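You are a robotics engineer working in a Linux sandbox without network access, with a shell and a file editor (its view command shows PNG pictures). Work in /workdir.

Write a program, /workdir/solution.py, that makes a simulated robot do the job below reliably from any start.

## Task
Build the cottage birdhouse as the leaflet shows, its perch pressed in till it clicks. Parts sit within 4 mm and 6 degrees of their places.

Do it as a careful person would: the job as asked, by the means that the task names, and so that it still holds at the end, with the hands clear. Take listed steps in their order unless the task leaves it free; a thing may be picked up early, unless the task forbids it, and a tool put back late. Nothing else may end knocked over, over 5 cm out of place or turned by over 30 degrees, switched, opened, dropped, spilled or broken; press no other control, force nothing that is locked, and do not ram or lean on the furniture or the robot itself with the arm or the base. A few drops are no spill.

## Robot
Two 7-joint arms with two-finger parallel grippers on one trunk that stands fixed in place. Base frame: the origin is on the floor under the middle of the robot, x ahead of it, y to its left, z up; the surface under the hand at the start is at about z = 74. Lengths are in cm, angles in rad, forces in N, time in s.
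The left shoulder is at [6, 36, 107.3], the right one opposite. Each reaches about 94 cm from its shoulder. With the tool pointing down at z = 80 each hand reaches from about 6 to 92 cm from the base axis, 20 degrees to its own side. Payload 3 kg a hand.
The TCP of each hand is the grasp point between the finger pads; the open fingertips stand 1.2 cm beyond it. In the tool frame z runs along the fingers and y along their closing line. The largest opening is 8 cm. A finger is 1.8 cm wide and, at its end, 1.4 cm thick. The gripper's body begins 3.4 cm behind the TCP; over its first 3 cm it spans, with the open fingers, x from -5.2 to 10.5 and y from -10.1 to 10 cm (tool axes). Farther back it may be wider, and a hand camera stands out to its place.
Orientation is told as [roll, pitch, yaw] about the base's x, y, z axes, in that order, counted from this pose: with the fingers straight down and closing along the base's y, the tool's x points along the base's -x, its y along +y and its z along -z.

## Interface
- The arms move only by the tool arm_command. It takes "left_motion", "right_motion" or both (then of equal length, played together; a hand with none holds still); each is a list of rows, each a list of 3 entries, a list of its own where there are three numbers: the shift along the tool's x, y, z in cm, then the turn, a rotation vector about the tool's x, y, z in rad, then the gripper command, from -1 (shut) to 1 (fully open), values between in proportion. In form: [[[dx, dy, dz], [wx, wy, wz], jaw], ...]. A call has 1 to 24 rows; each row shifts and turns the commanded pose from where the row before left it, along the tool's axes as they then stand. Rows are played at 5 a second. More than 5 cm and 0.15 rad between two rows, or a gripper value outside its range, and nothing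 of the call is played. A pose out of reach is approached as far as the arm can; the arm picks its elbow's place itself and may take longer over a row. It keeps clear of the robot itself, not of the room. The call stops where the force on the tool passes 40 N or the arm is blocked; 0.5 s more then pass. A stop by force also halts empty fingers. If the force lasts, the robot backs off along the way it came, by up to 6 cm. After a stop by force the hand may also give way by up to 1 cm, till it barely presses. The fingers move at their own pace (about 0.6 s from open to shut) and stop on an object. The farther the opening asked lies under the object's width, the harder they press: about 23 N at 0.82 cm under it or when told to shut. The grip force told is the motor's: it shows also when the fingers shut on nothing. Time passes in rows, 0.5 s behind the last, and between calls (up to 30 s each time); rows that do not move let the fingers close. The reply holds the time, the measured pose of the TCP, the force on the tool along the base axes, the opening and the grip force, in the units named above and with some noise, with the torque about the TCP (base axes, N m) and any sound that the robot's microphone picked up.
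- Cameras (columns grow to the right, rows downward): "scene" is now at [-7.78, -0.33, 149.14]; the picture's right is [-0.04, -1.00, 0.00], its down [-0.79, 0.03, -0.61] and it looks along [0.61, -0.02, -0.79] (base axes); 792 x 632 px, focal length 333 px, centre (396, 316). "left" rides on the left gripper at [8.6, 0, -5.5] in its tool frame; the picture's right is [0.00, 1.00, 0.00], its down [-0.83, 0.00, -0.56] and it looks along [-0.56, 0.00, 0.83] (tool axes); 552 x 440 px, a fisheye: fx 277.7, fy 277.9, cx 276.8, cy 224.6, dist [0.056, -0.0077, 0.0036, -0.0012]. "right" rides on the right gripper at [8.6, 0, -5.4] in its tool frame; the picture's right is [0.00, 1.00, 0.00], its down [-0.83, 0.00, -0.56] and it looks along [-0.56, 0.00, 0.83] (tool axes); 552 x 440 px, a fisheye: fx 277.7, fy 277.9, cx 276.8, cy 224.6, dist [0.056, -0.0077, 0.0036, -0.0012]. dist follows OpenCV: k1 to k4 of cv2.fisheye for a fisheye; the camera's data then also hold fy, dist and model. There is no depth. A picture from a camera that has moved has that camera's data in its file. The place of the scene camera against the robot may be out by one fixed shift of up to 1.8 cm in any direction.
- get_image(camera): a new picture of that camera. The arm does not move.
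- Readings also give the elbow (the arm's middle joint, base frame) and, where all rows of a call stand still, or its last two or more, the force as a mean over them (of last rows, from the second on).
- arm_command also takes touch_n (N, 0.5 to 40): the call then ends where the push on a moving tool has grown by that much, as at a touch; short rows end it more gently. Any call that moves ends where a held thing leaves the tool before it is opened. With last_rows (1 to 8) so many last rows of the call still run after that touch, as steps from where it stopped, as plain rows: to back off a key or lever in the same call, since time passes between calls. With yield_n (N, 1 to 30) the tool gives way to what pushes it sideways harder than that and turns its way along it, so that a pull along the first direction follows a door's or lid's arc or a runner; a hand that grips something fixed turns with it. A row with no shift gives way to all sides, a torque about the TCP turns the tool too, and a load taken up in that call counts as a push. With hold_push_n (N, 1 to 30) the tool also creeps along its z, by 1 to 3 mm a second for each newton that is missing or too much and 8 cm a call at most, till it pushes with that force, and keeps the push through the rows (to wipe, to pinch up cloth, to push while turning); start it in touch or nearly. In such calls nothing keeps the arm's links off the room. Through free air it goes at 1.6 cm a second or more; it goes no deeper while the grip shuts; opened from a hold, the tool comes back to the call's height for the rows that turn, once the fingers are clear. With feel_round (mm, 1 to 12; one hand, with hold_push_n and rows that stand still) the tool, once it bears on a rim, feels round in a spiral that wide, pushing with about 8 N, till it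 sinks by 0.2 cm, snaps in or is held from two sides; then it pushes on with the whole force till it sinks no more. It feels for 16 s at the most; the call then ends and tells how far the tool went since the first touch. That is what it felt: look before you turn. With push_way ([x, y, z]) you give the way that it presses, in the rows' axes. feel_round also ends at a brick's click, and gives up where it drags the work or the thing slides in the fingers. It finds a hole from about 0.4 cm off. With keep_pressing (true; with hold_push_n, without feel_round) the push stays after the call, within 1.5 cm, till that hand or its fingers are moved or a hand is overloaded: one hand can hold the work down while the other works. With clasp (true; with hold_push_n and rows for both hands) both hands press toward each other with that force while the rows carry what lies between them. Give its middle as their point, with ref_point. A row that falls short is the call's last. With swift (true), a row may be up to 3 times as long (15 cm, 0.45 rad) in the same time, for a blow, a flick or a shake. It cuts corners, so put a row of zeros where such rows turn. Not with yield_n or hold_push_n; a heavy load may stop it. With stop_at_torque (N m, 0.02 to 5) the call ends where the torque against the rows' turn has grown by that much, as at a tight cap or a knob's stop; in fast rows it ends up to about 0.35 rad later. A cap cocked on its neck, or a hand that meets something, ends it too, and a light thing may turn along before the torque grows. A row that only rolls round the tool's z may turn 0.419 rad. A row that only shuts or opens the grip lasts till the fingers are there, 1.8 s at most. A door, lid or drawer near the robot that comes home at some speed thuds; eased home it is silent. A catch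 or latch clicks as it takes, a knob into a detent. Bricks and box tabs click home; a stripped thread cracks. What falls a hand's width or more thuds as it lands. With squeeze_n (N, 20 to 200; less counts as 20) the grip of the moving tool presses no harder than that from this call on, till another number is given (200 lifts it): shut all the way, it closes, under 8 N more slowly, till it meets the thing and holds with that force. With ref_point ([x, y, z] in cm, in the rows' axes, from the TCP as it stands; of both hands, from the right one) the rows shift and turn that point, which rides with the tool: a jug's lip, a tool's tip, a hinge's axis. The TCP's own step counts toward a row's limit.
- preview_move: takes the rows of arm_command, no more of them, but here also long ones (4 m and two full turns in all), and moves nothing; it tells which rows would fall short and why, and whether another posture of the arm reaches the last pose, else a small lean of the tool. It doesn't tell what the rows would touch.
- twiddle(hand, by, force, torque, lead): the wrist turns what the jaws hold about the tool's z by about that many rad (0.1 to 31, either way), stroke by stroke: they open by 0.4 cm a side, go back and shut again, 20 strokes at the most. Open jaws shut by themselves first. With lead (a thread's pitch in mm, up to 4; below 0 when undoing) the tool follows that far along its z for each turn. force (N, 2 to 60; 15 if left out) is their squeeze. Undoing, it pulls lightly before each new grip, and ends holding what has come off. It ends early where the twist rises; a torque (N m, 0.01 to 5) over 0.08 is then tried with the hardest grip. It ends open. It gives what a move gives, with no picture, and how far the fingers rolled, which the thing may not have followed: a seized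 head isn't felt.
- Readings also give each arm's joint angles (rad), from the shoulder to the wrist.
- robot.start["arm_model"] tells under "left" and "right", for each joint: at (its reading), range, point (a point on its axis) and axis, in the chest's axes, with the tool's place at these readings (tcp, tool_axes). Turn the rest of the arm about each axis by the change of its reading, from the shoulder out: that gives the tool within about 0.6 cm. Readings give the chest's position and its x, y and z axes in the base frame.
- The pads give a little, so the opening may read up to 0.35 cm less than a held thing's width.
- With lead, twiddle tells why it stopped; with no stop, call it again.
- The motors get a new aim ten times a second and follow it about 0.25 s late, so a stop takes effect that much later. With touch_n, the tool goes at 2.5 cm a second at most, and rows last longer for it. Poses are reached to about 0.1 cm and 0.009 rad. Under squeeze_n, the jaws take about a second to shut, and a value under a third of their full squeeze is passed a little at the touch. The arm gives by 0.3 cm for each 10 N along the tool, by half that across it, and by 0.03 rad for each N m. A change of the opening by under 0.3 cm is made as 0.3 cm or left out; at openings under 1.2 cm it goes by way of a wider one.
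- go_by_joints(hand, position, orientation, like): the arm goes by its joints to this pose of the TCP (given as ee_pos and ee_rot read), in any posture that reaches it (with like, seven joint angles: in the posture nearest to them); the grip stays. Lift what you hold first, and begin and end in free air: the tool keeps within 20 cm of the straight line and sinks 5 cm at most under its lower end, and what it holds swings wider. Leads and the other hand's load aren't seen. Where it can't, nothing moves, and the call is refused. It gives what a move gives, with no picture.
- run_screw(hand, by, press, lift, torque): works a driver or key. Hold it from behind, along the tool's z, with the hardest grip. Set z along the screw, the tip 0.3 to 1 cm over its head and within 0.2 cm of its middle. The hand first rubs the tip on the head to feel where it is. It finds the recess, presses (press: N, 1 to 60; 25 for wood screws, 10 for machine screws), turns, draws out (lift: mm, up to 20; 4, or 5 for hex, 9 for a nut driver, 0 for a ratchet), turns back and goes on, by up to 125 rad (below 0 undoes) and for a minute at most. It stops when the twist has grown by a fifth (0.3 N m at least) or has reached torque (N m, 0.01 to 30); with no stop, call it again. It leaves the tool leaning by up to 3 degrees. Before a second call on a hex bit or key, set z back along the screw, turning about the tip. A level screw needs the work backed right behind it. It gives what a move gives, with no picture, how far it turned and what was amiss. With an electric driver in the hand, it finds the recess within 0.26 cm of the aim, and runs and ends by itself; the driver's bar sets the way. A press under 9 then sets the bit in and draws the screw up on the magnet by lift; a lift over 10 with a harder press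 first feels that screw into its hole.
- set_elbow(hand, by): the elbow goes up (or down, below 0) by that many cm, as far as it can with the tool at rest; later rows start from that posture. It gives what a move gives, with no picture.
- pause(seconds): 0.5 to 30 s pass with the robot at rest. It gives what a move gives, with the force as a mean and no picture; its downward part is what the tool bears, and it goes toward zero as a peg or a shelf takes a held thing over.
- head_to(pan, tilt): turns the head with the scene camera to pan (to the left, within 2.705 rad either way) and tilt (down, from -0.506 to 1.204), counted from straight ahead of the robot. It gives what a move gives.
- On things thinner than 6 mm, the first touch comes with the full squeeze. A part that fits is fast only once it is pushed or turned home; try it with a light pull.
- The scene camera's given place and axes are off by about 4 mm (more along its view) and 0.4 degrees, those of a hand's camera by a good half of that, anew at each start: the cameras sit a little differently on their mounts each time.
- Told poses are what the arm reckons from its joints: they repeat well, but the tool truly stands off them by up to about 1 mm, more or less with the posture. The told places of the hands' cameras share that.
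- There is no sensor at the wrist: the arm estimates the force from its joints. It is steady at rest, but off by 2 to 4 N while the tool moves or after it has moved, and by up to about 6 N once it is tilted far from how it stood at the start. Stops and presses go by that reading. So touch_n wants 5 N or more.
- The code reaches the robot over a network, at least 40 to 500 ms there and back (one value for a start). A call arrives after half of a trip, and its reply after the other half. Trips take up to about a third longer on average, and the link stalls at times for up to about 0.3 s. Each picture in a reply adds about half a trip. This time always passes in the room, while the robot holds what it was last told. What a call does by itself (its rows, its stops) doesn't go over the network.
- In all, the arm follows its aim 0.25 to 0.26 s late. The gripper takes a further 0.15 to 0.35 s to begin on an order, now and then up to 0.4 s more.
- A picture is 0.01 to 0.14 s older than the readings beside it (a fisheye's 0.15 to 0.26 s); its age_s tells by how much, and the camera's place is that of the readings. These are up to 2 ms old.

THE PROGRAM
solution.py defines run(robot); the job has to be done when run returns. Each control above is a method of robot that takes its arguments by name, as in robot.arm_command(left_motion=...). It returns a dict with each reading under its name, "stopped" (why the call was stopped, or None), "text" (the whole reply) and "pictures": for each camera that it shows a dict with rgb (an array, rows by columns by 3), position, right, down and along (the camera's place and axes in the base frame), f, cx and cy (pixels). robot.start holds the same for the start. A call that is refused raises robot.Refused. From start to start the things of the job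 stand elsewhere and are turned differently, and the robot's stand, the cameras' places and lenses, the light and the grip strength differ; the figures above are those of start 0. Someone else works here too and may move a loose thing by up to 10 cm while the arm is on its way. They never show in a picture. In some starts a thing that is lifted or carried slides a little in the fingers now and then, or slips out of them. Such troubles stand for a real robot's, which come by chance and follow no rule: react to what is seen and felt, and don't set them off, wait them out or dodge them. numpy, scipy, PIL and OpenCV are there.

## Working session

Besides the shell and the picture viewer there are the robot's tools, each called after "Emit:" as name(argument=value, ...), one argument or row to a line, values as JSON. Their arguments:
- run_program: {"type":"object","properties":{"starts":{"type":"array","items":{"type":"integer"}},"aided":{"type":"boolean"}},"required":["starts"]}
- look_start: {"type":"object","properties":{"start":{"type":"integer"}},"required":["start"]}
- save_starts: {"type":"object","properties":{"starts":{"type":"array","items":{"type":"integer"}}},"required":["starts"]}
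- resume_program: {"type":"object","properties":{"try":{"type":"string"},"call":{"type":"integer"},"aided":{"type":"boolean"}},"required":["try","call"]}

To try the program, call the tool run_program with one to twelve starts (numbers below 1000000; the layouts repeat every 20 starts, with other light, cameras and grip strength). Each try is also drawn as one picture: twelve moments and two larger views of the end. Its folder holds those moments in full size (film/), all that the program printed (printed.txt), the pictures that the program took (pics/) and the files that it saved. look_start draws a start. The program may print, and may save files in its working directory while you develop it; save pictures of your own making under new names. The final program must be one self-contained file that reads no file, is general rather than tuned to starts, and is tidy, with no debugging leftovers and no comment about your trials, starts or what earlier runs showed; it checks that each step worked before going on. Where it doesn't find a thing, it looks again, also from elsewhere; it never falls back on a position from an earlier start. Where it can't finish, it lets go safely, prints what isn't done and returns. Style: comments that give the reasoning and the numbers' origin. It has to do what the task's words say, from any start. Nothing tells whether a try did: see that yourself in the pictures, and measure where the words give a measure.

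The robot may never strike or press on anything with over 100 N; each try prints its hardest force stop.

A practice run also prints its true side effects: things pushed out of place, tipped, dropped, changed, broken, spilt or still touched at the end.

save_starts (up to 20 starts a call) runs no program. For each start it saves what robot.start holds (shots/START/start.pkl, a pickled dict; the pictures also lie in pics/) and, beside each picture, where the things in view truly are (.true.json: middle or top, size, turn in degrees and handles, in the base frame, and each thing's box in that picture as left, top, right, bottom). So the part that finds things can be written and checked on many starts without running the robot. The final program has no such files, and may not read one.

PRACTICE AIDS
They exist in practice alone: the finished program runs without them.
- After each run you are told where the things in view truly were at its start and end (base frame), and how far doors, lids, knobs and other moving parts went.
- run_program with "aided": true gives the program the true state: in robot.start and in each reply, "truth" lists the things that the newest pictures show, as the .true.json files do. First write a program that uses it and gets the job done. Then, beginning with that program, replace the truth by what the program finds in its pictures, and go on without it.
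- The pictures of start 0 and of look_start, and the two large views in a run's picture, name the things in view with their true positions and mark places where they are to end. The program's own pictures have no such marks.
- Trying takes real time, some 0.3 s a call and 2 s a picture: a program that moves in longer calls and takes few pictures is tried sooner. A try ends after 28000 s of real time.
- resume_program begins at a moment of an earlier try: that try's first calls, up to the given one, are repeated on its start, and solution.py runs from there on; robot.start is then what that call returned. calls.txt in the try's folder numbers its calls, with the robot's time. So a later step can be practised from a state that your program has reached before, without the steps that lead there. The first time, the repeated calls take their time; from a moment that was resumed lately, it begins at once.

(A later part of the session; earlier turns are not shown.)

```bash
cd /workdir; grep -v " fit \|line_up\|as much as" runs/049_start382/log.txt | cut -c1-170
```

```text
== base call 47 clock 108.4 108.4 cpu 1
   . seek finch [0, 1, 2] 0.88 0.95 (array([ 36.5, -52.6,  74.9]), array([-0.,  1.,  0.]), True)
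   . slide finch right [ 36.469 -52.563  74.918] [ 36.579 -48.082  75.659] [ 36.052 -53.715  75.659] 0 -0.91
   . slid to [ 36.61 -48.09  75.61] [0.3 2.1 2.5]
   . slid to [ 36.37 -50.91  75.63] [-0.1  3.2  1.7]
   . slid to [ 36.18 -53.69  75.67] [0.5 2.6 4.3]
   . seek finch [3, 4, 5, 6] 0.85 0.94 (array([ 36.4, -56.6,  74.9]), array([-0.,  1.,  0.]), True)
   . seek perch [7, 8, 9] 0.96 0.86 (array([28.7, -9.6, 74.9]), array([-0.58, -0.03,  0.81]), False)
   . slide perch left [28.695 -9.56  74.916] [ 24.401 -10.905  75.737] [28.218 -9.709 75.737] -105 -1.0
   . slid to [ 24.39 -10.95  75.76] [0.1 0.  0.7]
   . slid to [ 26.34 -10.34  75.79] [ 0.  -0.8  0.3]
   . slid to [28.24 -9.78 75.8 ] [ 0.2 -0.5  0. ]
   . seek perch [10, 11, 12, 13] 0.93 0.84 (array([31.9, -8.6, 74.6]), array([ 0., -0.,  1.]), True)
   . seek seed cake [14, 15, 16, 17] 0.88 0.84 (array([ 51.7, -24.3,  75.5]), array([-0.,  0.,  1.]), True)
   . slide seed cake left [ 51.739 -24.309  75.537] [ 53.999 -21.131  75.537] [ 51.681 -24.391  75.537] -75 -1.0
   . slid to [ 53.95 -21.18  75.62] [-1.1  0.2  0.2]
   . slid to [ 52.85 -22.82  75.59] [-0.1 -1.2 -0.3]
   . slid to [ 51.67 -24.47  75.55] [ 0.  -0.4 -0.6]
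   . seek seed cake [18, 19, 20, 21] 0.88 0.83 (array([ 51.8, -26.8,  75.5]), array([0., 0., 1.]), True)
   . seek nest plug [22, 23, 24, 25] 0.84 0.68 (array([ 44.3, -58.4,  75.5]), array([ 0., -0.,  1.]), True)
   . slide nest plug right [ 44.334 -58.364  75.533] [ 47.515 -55.068  75.801] [ 44.607 -57.815  75.801] 0 -0.91
   . slid to [ 47.46 -54.95  75.67] [0.8 4.  3.1]
   . slid to [ 45.95 -56.31  75.69] [ 2.7  4.2 -1.4]
   . slid to [ 44.51 -57.67  75.69] [1.  4.8 1.3]
   . seek nest plug [26, 27, 28, 29] 0.83 0.69 (array([ 42.6, -61. ,  75.5]), array([-0., -0.,  1.]), True)
   . seek finch [30, 31, 32, 33] 0.87 0.95 (array([ 36.4, -56.6,  74.9]), array([-0.,  1.,  0.]), True)
   . slide finch right [ 36.448 -56.63   74.92 ] [ 42.145 -54.613  75.661] [ 34.07  -57.222  75.661] -15 -0.91
   . slid to [ 42.19 -54.59  75.69] [1.8 3.3 1.8]
   . slid to [ 39.48 -55.46  75.68] [2.9 3.  0.9]
   . slid to [ 36.7  -56.34  75.68] [3.3 5.5 2. ]
   . slid to [ 34.05 -57.23  75.69] [1.9 3.1 1.7]
   . seek finch [34, 35, 36] 0.89 0.95 (array([ 29.4, -58.8,  74.9]), array([0., 1., 0.]), True)
base: there is no way to move the picket fence
== base call 284 clock 455.4 749.4 cpu 129
   . seek finch [37, 38, 39] 0.89 0.95 (array([ 29.4, -58.8,  74.9]), array([-0.,  1.,  0.]), True)
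   . slide finch right [ 29.415 -58.796  74.913] [ 30.397 -55.032  75.654] [ 29.084 -58.81   75.654] -15 -0.91
   . slid to [ 30.4  -55.    75.71] [0.1 3.9 2.1]
   . slid to [ 29.74 -56.91  75.68] [1.8 5.  0.1]
   . slid to [ 29.12 -58.74  75.69] [ 0.   6.2 -0.1]
   . seek finch [40, 41, 42] 0.87 0.94 (array([ 29. , -62.3,  74.9]), array([-0.,  1.,  0.]), True)
   . seek perch [43, 44, 45, 46] 0.89 0.82 (array([31.9, -8.6, 74.6]), array([0., 0., 1.]), True)
   . slide perch left [31.929 -8.602 74.622] [36.151 -7.045 75.521] [32.398 -8.429 75.521] -105 -1.0
   . slid to [36.13 -7.1  75.62] [-0.7 -0.6 -1.1]
   . slid to [34.28 -7.75 75.58] [-1.  -0.5 -0.8]
   . slid to [32.43 -8.47 75.57] [-0.5  1.4 -0.8]
   . seek perch [47, 48, 49] 0.95 0.87 (array([28.8, -9.8, 74.9]), array([ 0.45, -0.03,  0.89]), False)
   . seek seed cake [50, 51, 52, 53] 0.89 0.82 (array([ 51.8, -26.8,  75.5]), array([-0.,  0.,  1.]), True)
   . slide seed cake left [ 51.794 -26.848  75.543] [ 48.512 -28.955  75.543] [ 53.272 -25.899  75.543] -60 -1.0
there is no clear way for the left hand
   . seek nest plug [54, 55, 56, 57] 0.85 0.69 (array([ 42.5, -61.1,  75.5]), array([-0., -0.,  1.]), True)
   . slide nest plug right [ 42.548 -61.066  75.537] [ 46.869 -62.321  75.537] [ 43.028 -61.205  75.537] -60 -1.0
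   . slid to [ 46.79 -62.24  75.45] [-1.6  1.6  3.2]
   . slid to [ 44.94 -61.71  75.47] [ 1.1  2.4 -1. ]
   . slid to [ 43.02 -61.15  75.47] [2.  1.5 2.7]
   . seek nest plug [58, 59, 60, 61] 0.8 0.73 (array([ 40.6, -58.8,  75.5]), array([0., 0., 1.]), True)
   . seek finch [62, 63, 64] 0.86 0.94 (array([ 29. , -62.2,  74.9]), array([ 0.,  1., -0.]), True)
   . slide finch right [ 29.021 -62.248  74.916] [ 27.787 -66.181  75.657] [ 30.549 -54.503  75.657] -30 -0.91
   . slid to [ 27.79 -66.01  75.55] [0.6 3.7 1.7]
   . slid to [ 28.2  -64.02  75.6 ] [-0.5  1.3  0.3]
   . slid to [ 28.71 -62.16  75.67] [0.6 2.  4.8]
   . slid to [ 29.13 -60.24  75.68] [-1.4  1.   6.4]
   . slid to [ 29.6  -58.23  75.66] [-1.1 -0.3  3.8]
   . slid to [ 30.15 -56.32  75.68] [-0.3  1.9  5. ]
   . slid to [ 30.6  -54.39  75.66] [-0.1  0.3  3. ]
   . seek finch [65, 66, 67] 0.86 0.94 (array([ 32.7, -52.9,  74.9]), array([-0.,  1., -0.]), True)
base: there is no way to move the picket fence
== base call 475 clock 956.3 1291.4 cpu 250
   . seek finch [68, 69, 70] 0.86 0.95 (array([ 32.6, -52.9,  74.9]), array([ 0.,  1., -0.]), True)
   . slide finch right [ 32.641 -52.944  74.908] [ 33.073 -48.728  75.649] [ 32.378 -52.667  75.649] -15 -0.91
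   . slid to [ 33.11 -48.59  75.65] [-0.1  2.   2.5]
   . slid to [ 32.82 -50.49  75.69] [1.  5.6 5.8]
   . slid to [ 32.43 -52.43  75.69] [0.8 6.2 5.3]
   . seek finch [71, 72, 73] 0.85 0.94 (array([ 32.4, -56.1,  74.9]), array([-0.,  1., -0.]), True)
   . seek perch [74, 75, 76] 1.0 0.88 (array([28.8, -9.8, 74.9]), array([-0.76,  0.01,  0.66]), False)
   . slide perch left [28.751 -9.812 74.88 ] [32.959 -8.216 75.751] [29.219 -9.635 75.751] -105 -1.0
   . slid to [33.02 -8.27 75.84] [0.4 0.2 0.2]
   . slid to [31.17 -8.99 75.87] [ 0.6  0.3 -0.5]
   . slid to [29.25 -9.68 75.85] [0.9 0.3 0.3]
   . seek perch [77, 78, 79] 0.9 0.87 (array([ 25.6, -11. ,  74.8]), array([-0.85, -0.03,  0.52]), False)
   . seek seed cake [80, 81, 82, 83] 0.92 0.83 (array([ 51.8, -26.9,  75.6]), array([ 0., -0.,  1.]), True)
   . slide seed cake left [ 51.797 -26.853  75.55 ] [ 48.65  -29.158  75.55 ] [ 53.214 -25.815  75.55 ] -60 -1.0
there is no clear way for the left hand
   . seek nest plug [84, 85, 86, 87] 0.86 0.69 (array([ 40.6, -58.8,  75.5]), array([-0., -0.,  1.]), True)
   . slide nest plug right [ 40.593 -58.839  75.534] [ 41.459 -54.806  75.802] [ 40.34  -58.647  75.802] 0 -0.91
   . slid to [ 41.4  -54.55  75.68] [1.1 3.1 3.5]
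   . slid to [ 40.91 -56.45  75.76] [0.9 5.7 4.8]
   . seek nest plug [88, 89, 90, 91] 0.85 0.71 (array([ 39.8, -61.9,  75.5]), array([-0., -0.,  1.]), True)
   . seek finch [92, 93, 94] 0.91 0.95 (array([ 32.5, -56.1,  74.9]), array([ 0.,  1., -0.]), True)
   . slide finch right [ 32.457 -56.12   74.911] [ 35.139 -59.803  75.652] [ 29.871 -53.151  75.652] -15 -0.91
   . slid to [ 35.15 -59.75  75.61] [-0.8  3.   1.6]
   . slid to [ 33.41 -57.55  75.56] [1.3 1.  0.7]
   . slid to [ 31.6  -55.26  75.56] [-0.6  1.8  0.9]
   . slid to [ 29.91 -53.07  75.54] [0.  2.1 1.7]
   . seek finch [95, 96, 97] 0.9 0.94 (array([ 29.9, -49.4,  74.9]), array([-0.,  1.,  0.]), True)
base: there is no way to move the picket fence
== base call 661 clock 1487.1 1820.5 cpu 368
   . seek finch [98, 99, 100] 0.94 0.95 (array([ 29.9, -49.4,  74.9]), array([0., 1., 0.]), True)
   . slide finch right [ 29.873 -49.353  74.899] [ 28.721 -45.658  75.64 ] [ 30.278 -51.452  75.64 ] -45 -0.91
   . slid to [ 28.72 -45.65  75.63] [-0.4  5.3  0.5]
   . slid to [ 29.26 -47.61  75.63] [1.1 3.9 0.9]
   . slid to [ 29.77 -49.53  75.61] [-1.1  4.9  1.9]
   . slid to [ 30.34 -51.45  75.7 ] [-2.2  6.3  4.3]
   . seek finch [101, 102, 103] 0.87 0.94 (array([ 31.2, -53.3,  74.9]), array([0., 1., 0.]), True)
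   . seek perch [104, 105, 106] 0.98 0.87 (array([ 25.6, -11. ,  74.8]), array([-0.75, -0.01,  0.66]), False)
   . slide perch left [ 25.578 -10.986  74.824] [ 24.114 -13.944  75.695] [26.623 -8.873 75.695] -120 -1.0
   . slid to [ 24.05 -14.05  75.86] [-1.6  0.6  0.5]
   . slid to [ 25.34 -11.54  75.89] [-0.9  0.7 -0.1]
   . slid to [26.6  -9.03 75.85] [-0.7 -0.5  0.2]
   . seek perch [107, 108, 109] 0.86 0.88 (array([27.9, -8.1, 74.6]), array([-0.,  0.,  1.]), True)
   . seek seed cake [110, 111, 112, 113] 0.89 0.83 (array([ 51.8, -26.9,  75.6]), array([-0.,  0.,  1.]), True)
   . slide seed cake right [ 51.789 -26.851  75.557] [ 54.724 -28.943  75.824] [ 50.068 -25.731  75.824] 135 -0.91
   . slid to [ 54.74 -28.85  75.83] [-0.8  2.5  0.4]
   . slid to [ 52.4  -27.22  75.79] [-0.3  1.2  0.2]
   . slid to [ 50.08 -25.69  75.83] [1.1 1.1 2.4]
   . seek seed cake [114, 115, 116, 117] 0.91 0.85 (array([ 48.2, -23.8,  75.6]), array([-0.,  0.,  1.]), True)
   . seek nest plug [118, 119, 120, 121] 0.84 0.71 (array([ 39.8, -61.9,  75.5]), array([ 0., -0.,  1.]), True)
   . slide nest plug right [ 39.818 -61.873  75.529] [ 43.979 -61.188  75.797] [ 40.015 -61.726  75.797] -15 -0.91
   . slid to [ 44.   -61.17  75.78] [-0.7  3.   2.1]
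   . slid to [ 42.03 -61.41  75.76] [2.2 3.5 2.2]
   . slid to [ 39.96 -61.66  75.73] [2.1 3.6 1.4]
   . seek nest plug [122, 123, 124, 125] 0.85 0.69 (array([ 36.4, -61.5,  75.5]), array([ 0., -0.,  1.]), True)
   . seek finch [126, 127, 128] 0.89 0.94 (array([ 31.2, -53.3,  74.9]), array([0., 1., 0.]), True)
   . slide finch right [ 31.238 -53.29   74.92 ] [ 27.371 -55.836  75.661] [ 34.159 -50.745  75.661] -30 -0.91
   . slid to [ 27.41 -55.75  75.65] [0.1 2.  2. ]
   . slid to [ 29.65 -54.02  75.68] [-1.9  3.2  1. ]
   . slid to [ 31.93 -52.38  75.7 ] [-1.3  2.7 -0.1]
   . slid to [ 34.24 -50.62  75.69] [-0.5  2.7  1.1]
   . seek finch [129, 130, 131, 132] 0.91 0.95 (array([ 38. , -50.5,  74.9]), array([0., 1., 0.]), True)
base: there is no way to move the picket fence
== base call 878 clock 2013.3 2414.8 cpu 480
   . seek finch [133, 134, 135, 136] 0.87 0.94 (array([ 38. , -50.5,  74.9]), array([0., 1., 0.]), True)
   . slide finch right [ 37.993 -50.477  74.926] [ 42.482 -47.998  75.667] [ 38.928 -49.834  75.667] 0 -0.91
   . slid to [ 42.47 -47.97  75.67] [0.4 2.  1. ]
   . slid to [ 40.68 -48.92  75.68] [1.  2.2 1.2]
   . slid to [ 38.94 -49.83  75.65] [-0.3  3.5 -1.2]
   . seek finch [137, 138, 139] 0.93 0.95 (array([ 35.1, -51.9,  74.9]), array([0., 1., 0.]), True)
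   . seek perch [140, 141, 142] 0.83 0.87 (array([27.9, -8.1, 74.6]), array([ 0., -0.,  1.]), True)
   . slide perch left [27.921 -8.072 74.612] [ 26.567 -10.408  75.512] [28.572 -6.947 75.512] -75 -1.0
   . slid to [ 26.57 -10.59  75.67] [-1.1  0.3 -1.9]
   . slid to [27.55 -8.82 75.74] [-1.   0.3 -1.9]
   . slid to [28.53 -7.12 75.7 ] [-0.3  0.3 -1.6]
   . seek perch [143, 144, 145, 146] 0.96 0.85 (array([28.7, -5.4, 74.9]), array([-0.97, -0.04,  0.23]), False)
   . seek seed cake [147, 148, 149, 150] 0.91 0.84 (array([ 48.2, -23.8,  75.5]), array([-0., -0.,  1.]), True)
   . slide seed cake left [ 48.233 -23.79   75.546] [ 51.864 -25.212  75.546] [ 48.139 -23.754  75.546] -75 -1.0
   . slid to [ 51.84 -25.34  75.8 ] [-0.1  1.6  0.4]
   . slid to [ 49.96 -24.65  75.83] [ 0.8  0.8 -0.2]
   . slid to [ 48.14 -23.93  75.81] [ 0.3  0.8 -0.5]
   . seek seed cake [151, 152, 153, 154] 0.91 0.85 (array([ 46.7, -21.7,  75.5]), array([-0.,  0.,  1.]), True)
   . seek nest plug [155, 156, 157, 158] 0.84 0.67 (array([ 36.4, -61.5,  75.5]), array([0., 0., 1.]), True)
   . slide nest plug right [ 36.388 -61.515  75.526] [ 40.26  -61.939  75.793] [ 36.289 -61.459  75.793] -15 -0.91
   . slid to [ 40.23 -61.93  75.77] [-0.1  2.3  2.5]
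   . slid to [ 38.28 -61.65  75.75] [0.4 1.8 2.2]
   . slid to [ 36.29 -61.44  75.76] [-0.1  2.7  0.3]
   . seek nest plug [159, 160, 161] 0.85 0.66 (array([ 32.8, -60.6,  75.5]), array([-0., -0.,  1.]), True)
   . seek finch [162, 163, 164] 0.88 0.94 (array([ 35.1, -51.9,  74.9]), array([0., 1., 0.]), True)
   . slide finch right [ 35.059 -51.925  74.92 ] [ 39.286 -53.445  75.661] [ 31.286 -50.617  75.661] -15 -0.91
   . slid to [ 39.29 -53.46  75.65] [-0.8  0.5  2.4]
   . slid to [ 36.68 -52.48  75.64] [2.1 3.3 1.1]
   . slid to [ 34.01 -51.53  75.64] [2.  1.7 0.6]
   . slid to [ 31.32 -50.6   75.62] [0.1 2.3 0.7]
   . seek finch [165, 166, 167] 0.92 0.94 (array([ 28.3, -50.4,  74.9]), array([0., 1., 0.]), True)
base: there is no way to move the picket fence
== base call 1099 clock 2753.9 3033.3 cpu 606
   . seek finch [168, 169, 170] 0.89 0.93 (array([ 28.2, -50.4,  74.9]), array([0., 1., 0.]), True)
   . slide finch right [ 28.246 -50.442  74.91 ] [ 31.444 -53.196  75.651] [ 28.336 -50.677  75.651] -15 -0.91
   . slid to [ 31.44 -53.17  75.61] [0.  3.7 3.2]
   . slid to [ 29.89 -51.93  75.61] [ 2.1 -0.4  0.9]
   . slid to [ 28.4  -50.66  75.68] [1.6 2.1 1.2]
   . seek finch [171, 172, 173] 0.89 0.93 (array([ 25.6, -49.2,  74.9]), array([0., 1., 0.]), True)
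   . seek perch [174, 175, 176, 177] 0.92 0.84 (array([28.7, -5.4, 74.6]), array([-0., -0.,  1.]), True)
   . slide perch left [28.726 -5.404 74.625] [29.109 -8.077 75.524] [28.541 -4.117 75.524] -120 -1.0
   . slid to [29.02 -8.24 75.71] [-0.8 -0.4  1. ]
   . slid to [28.82 -6.25 75.74] [-0.8 -0.4 -0.1]
   . slid to [28.51 -4.26 75.71] [ 0.  -0.7 -0.1]
   . seek perch [178, 179, 180, 181] 0.79 0.84 (array([28.7, -2.5, 74.6]), array([-0., -0.,  1.]), True)
   . seek seed cake [182, 183, 184, 185] 0.91 0.84 (array([ 46.7, -21.8,  75.5]), array([-0., -0.,  1.]), True)
   . slide seed cake left [ 46.735 -21.754  75.543] [ 50.284 -23.37   75.543] [ 46.644 -21.713  75.543] -90 -1.0
   . slid to [ 50.31 -23.39  75.59] [-0.8 -0.5  0.7]
   . slid to [ 48.5  -22.6   75.59] [-0.5  0.7  0. ]
   . slid to [ 46.7  -21.76  75.53] [-0.6  0.5 -0.1]
   . seek seed cake [186, 187, 188, 189] 0.9 0.85 (array([ 43.1, -20.9,  75.5]), array([0., 0., 1.]), True)
   . seek nest plug [190, 191, 192] 0.84 0.66 (array([ 32.8, -60.6,  75.5]), array([-0.,  0.,  1.]), True)
   . slide nest plug right [ 32.829 -60.608  75.539] [ 37.132 -59.161  75.807] [ 33.297 -60.3    75.807] -15 -0.91
   . slid to [ 37.11 -59.12  75.84] [-1.4  3.6  2. ]
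   . slid to [ 35.28 -59.64  75.75] [-0.3  2.4  3.1]
   . slid to [ 33.37 -60.29  75.81] [1.1 1.2 3.5]
   . seek nest plug [193, 194, 195] 0.83 0.65 (array([ 29.5, -61.1,  75.5]), array([-0.,  0.,  1.]), True)
   . seek finch [196, 197, 198] 0.89 0.94 (array([ 25.5, -49.1,  74.9]), array([0., 1., 0.]), True)
there is no way to get at the finch
base: there is no way to move the picket fence
== base call 1293 clock 3382.1 3575.5 cpu 725
   . seek finch [199, 200, 201] 0.91 0.95 (array([ 25.5, -49.2,  74.9]), array([ 0.,  1., -0.]), True)
   . slide finch right [ 25.541 -49.165  74.91 ] [ 22.524 -51.545  75.651] [ 25.461 -48.83   75.651] -60 -0.91
   . slid to [ 22.51 -51.54  75.71] [0.  1.3 1.2]
   . slid to [ 24.   -50.21  75.68] [-1.   2.2  0.9]
   . slid to [ 25.45 -48.81  75.67] [-0.3  2.2  1.3]
   . seek finch [202, 203, 204] 0.89 0.94 (array([ 28.4, -47. ,  74.9]), array([0., 1., 0.]), True)
   . seek perch [205, 206, 207, 208] 0.91 0.87 (array([28.7, -2.5, 74.9]), array([ 0.35, -0.02,  0.94]), False)
   . slide perch left [28.652 -2.477 74.854] [27.944 -5.083 75.678] [28.992 -1.223 75.678] -75 -1.0
   . slid to [27.98 -5.1  75.67] [-1.   0.8  1. ]
   . slid to [28.51 -3.18 75.72] [-0.8  0.5  0.2]
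   . slid to [29.02 -1.24 75.67] [-0.7  0.3  0.1]
   . detour 3.881768336638059 [np.float64(1.0160024026052474), np.float64(1.0135675451664963), np.float64(2.7693578722635586), np.float64(2.562153697672338), np.float64(3
   . joints [ 0.06  0.37  0.08  0.02 -0.22 -0.32  0.08] 0.4
   . seek perch [209, 210, 211, 212] 0.91 0.86 (array([28.7,  0.2, 74.8]), array([-0.88, -0.03,  0.46]), False)
   . seek seed cake [213, 214, 215, 216] 0.91 0.86 (array([ 43.1, -20.9,  75.5]), array([-0., -0.,  1.]), True)
   . slide seed cake left [ 43.121 -20.898  75.548] [ 46.934 -20.077  75.548] [ 43.023 -20.919  75.548] -90 -1.0
   . slid to [ 46.96 -20.07  75.57] [-0.4  1.   1.1]
   . slid to [ 45.02 -20.55  75.6 ] [ 0.1 -0.6  0.3]
   . slid to [ 43.07 -20.93  75.56] [ 0.3  0.3 -0.5]
   . seek seed cake [217, 218, 219, 220] 0.88 0.85 (array([ 39.5, -21. ,  75.5]), array([0., 0., 1.]), True)
   . seek nest plug [221, 222, 223] 0.85 0.63 (array([ 29.5, -61.1,  75.5]), array([-0.,  0.,  1.]), True)
   . slide nest plug right [ 29.489 -61.113  75.525] [ 33.124 -62.507  75.793] [ 29.378 -61.103  75.793] -15 -0.91
   . slid to [ 33.15 -62.46  75.79] [0.5 2.7 1.8]
   . slid to [ 31.33 -61.81  75.79] [1.1 1.7 1.7]
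   . slid to [ 29.42 -61.13  75.76] [3.1 2.8 1.5]
   . seek nest plug [224, 225, 226] 0.86 0.68 (array([ 26. , -60.1,  75.5]), array([0., 0., 1.]), True)
   . seek finch [227, 228, 229] 0.93 0.93 (array([ 28.4, -46.9,  74.9]), array([ 0.,  1., -0.]), True)
   . slide finch right [ 28.391 -46.943  74.912] [ 28.03  -44.029  75.653] [ 28.478 -52.502  75.653] -45 -0.91
   . slid to [ 28.04 -44.04  75.64] [0.4 2.7 1. ]
   . slid to [ 28.19 -46.87  75.7 ] [0.  4.5 0.7]
   . slid to [ 28.33 -49.67  75.69] [0.8 3.9 1.2]
   . slid to [ 28.51 -52.51  75.69] [ 1.8  2.8 -0.1]
   . seek finch [230, 231, 232] 0.85 0.92 (array([ 28.7, -54.9,  74.9]), array([-0.,  1.,  0.]), True)
base: there is no way to move the picket fence
Not done: base, seed cake, the click of the perch
```

```bash
cd /workdir && cat build.sh && wc -l src/* && grep -n "def contacts" -A75 src/70_hands.py | head -260
```

```text
#!/bin/bash
# build.sh            -> clean solution.py;  build.sh FILE... -> solution.py with dev hook and extra files
cd /workdir; if [ $# -eq 0 ]; then cat src/*.py | grep -v '#dbg' > solution.py; else cat src/*.py dev/hook.py "$@" > solution.py; fi
python3 -m py_compile solution.py && echo built; date
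   322 src/10_geom.py
   201 src/20_kit.py
   164 src/30_vision.py
   192 src/40_find.py
   264 src/50_arm.py
   392 src/60_bench.py
   356 src/70_hands.py
   401 src/80_job.py
  2292 total
167:    def contacts(self, thing, point, back=None):
168-        """The best few (arm, tool pose) with the shut fingertips at a point, or so far `back` that they clear a thing."""
169-        found = []
170-        for yaw, (lean, _, cost) in itertools.product(np.arange(-180, 180, 15) * DEG, LEANS):
171-            tool = tool_at(point, yaw, lean) @ shift(0.9 * np.sign(lean), 0, -1.2)     # a leaning tip is lowest at its edge
172-            while back is not None and gap(fingers(0), tool, thing.shape, thing.pose, 0.3) < 0.3:
173-                tool = shift(*(0.3 * back)) @ tool
174-            for arm in self.arms:
175-                if all(self.clear(arm, raised(tool, k), thing) for k in (0, 2.5, 7)):
176-                    q = arm.posture(tool)
177-                    found.append((cost + np.sum((q - arm.homes[0]) ** 2) / 4 + arm.chain.strain(q), arm, tool))
178-        return [(arm, tool) for _, arm, tool in sorted(found, key=lambda f: f[0])[:12]]
179-
180-    def bearings(self, thing, grid):
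181-        """Yields (arm, tool pose, strides) for moving a thing without a grip. A flat one follows fingertips that bear
182-        on its top in all directions. A round one would roll from under them, so it is pushed straight on from behind."""
183-        skin = carry(thing.pose, thing.shape.skin)
184-        if thing.shape in SMALL:
185-            for stride in STRIDES:
186-                point, back = np.r_[thing.middle[:2], skin[:, 2].min() + 0.3], -unit(carry(grid, (*stride, 0)))
187-                yield from ((arm, tool, [stride]) for arm, tool in self.contacts(thing, point, back))
188-        else:
189-            for end in (0, 4, -4) if thing.shape is POST else (0,):
190-                x, y, _ = carry(thing.pose, thing.shape.middle + end * Z)
191-                point = x, y, skin[np.hypot(skin[:, 0] - x, skin[:, 1] - y) < 1.5, 2].max()
192-                yield from ((arm, tool, STRIDES) for arm, tool in self.contacts(thing, point))
193-
194-    def ways_out(self, thing):
195-        """Yields the arm and its tool's poses for each way, the best first, on which a thing can be slid to where it can
196-        be gripped. The ways run on a grid that is square to the thing. If that leans, it will lie flat once it moves."""
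197-        start, level = thing.local, levelled(thing.shape, thing.pose, np.inf)
198-        x, y = level[:2, np.argmin(np.abs(level[2, :3]))]
199-        grid = turn(Z, np.arctan2(y, x))
200-
201-        def moved(cell, T):
202-            return shift(*carry(grid, (*cell, 0))) @ T
203-
204-        def gaps(pose):
205-            return np.array([gap(thing.shape, pose, t.shape, t.pose, 1) for t in self.things if t is not thing])
206-
207-        least = np.minimum(gaps(level), 0) - 0.15                  # it may brush past things, but that is dearer
208-        queue, seen = [(0, [(0, 0)], list(self.bearings(thing, grid)))], set()
209-        while queue:
210-            cost, cells, bearings = heapq.heappop(queue)
211-            if cells[-1] in seen or len(cells) > 12:
212-                continue
213-            bearings = [(arm, T, strides) for arm, T, strides in bearings if self.clear(arm, moved(cells[-1], T), thing)]
214-            if not bearings:
215-                continue
216-            seen.add(cells[-1])
217-            thing.local = moved(cells[-1], level)
218-            free, thing.local = len(cells) > 1 and self.can_move(thing), start
219-            if free:
220-                yield bearings[0][0], [moved(cell, bearings[0][1]) for cell in cells]
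221-            for stride in STRIDES:
222-                cell = tuple(np.add(cells[-1], stride))
223-                room, fit = gaps(moved(cell, level)), [bearing for bearing in bearings if stride in bearing[2]]
224-                if (room > least).all() and within(carry(moved(cell, level), thing.shape.middle)[:2], self.table, 3):
225-                    heapq.heappush(queue, (cost + np.hypot(*stride) + 6 * np.sum(room < 1), cells + [cell], fit))
226-
227-    def slide(self, thing):
228-        """Where the hand has no room to grip a lying thing, it slides that into the open with its shut fingertips. The
229-        thing lags and turns, so of the best few ways the one is taken that leads farthest."""
230-        ways = list(itertools.islice(self.ways_out(thing), 3))
231-        if not ways:
232-            raise OutOfReach(f'there is no way to get at the {thing.name}')
233-        arm, path = max(ways, key=lambda way: apart(way[1][0], way[1][-1])[0])
234-        dbg('slide', thing.name, arm.side, thing.middle, path[0][:3, 3], path[-1][:3, 3], round(heading(path[0]) / DEG), path[0][2, 2].round(2))  #dbg
235-        self.travel(arm, raised(path[0], 7), 0)
236-        thing.lost = True
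237-        arm.go(raised(path[0], 1.0), 1.0, touch_n=10)
238-        sink = 0
239-        if thing.shape not in SMALL:         # to bear on it, the hand aims 0.2 cm deeper than the touch: that makes 5 N
240-            arm.feel(-Z, 2.2, 0.15, 6)
241-            sink = path[0][2, 3] - arm.pose[2, 3] + 0.2
242-        for T in path:
```

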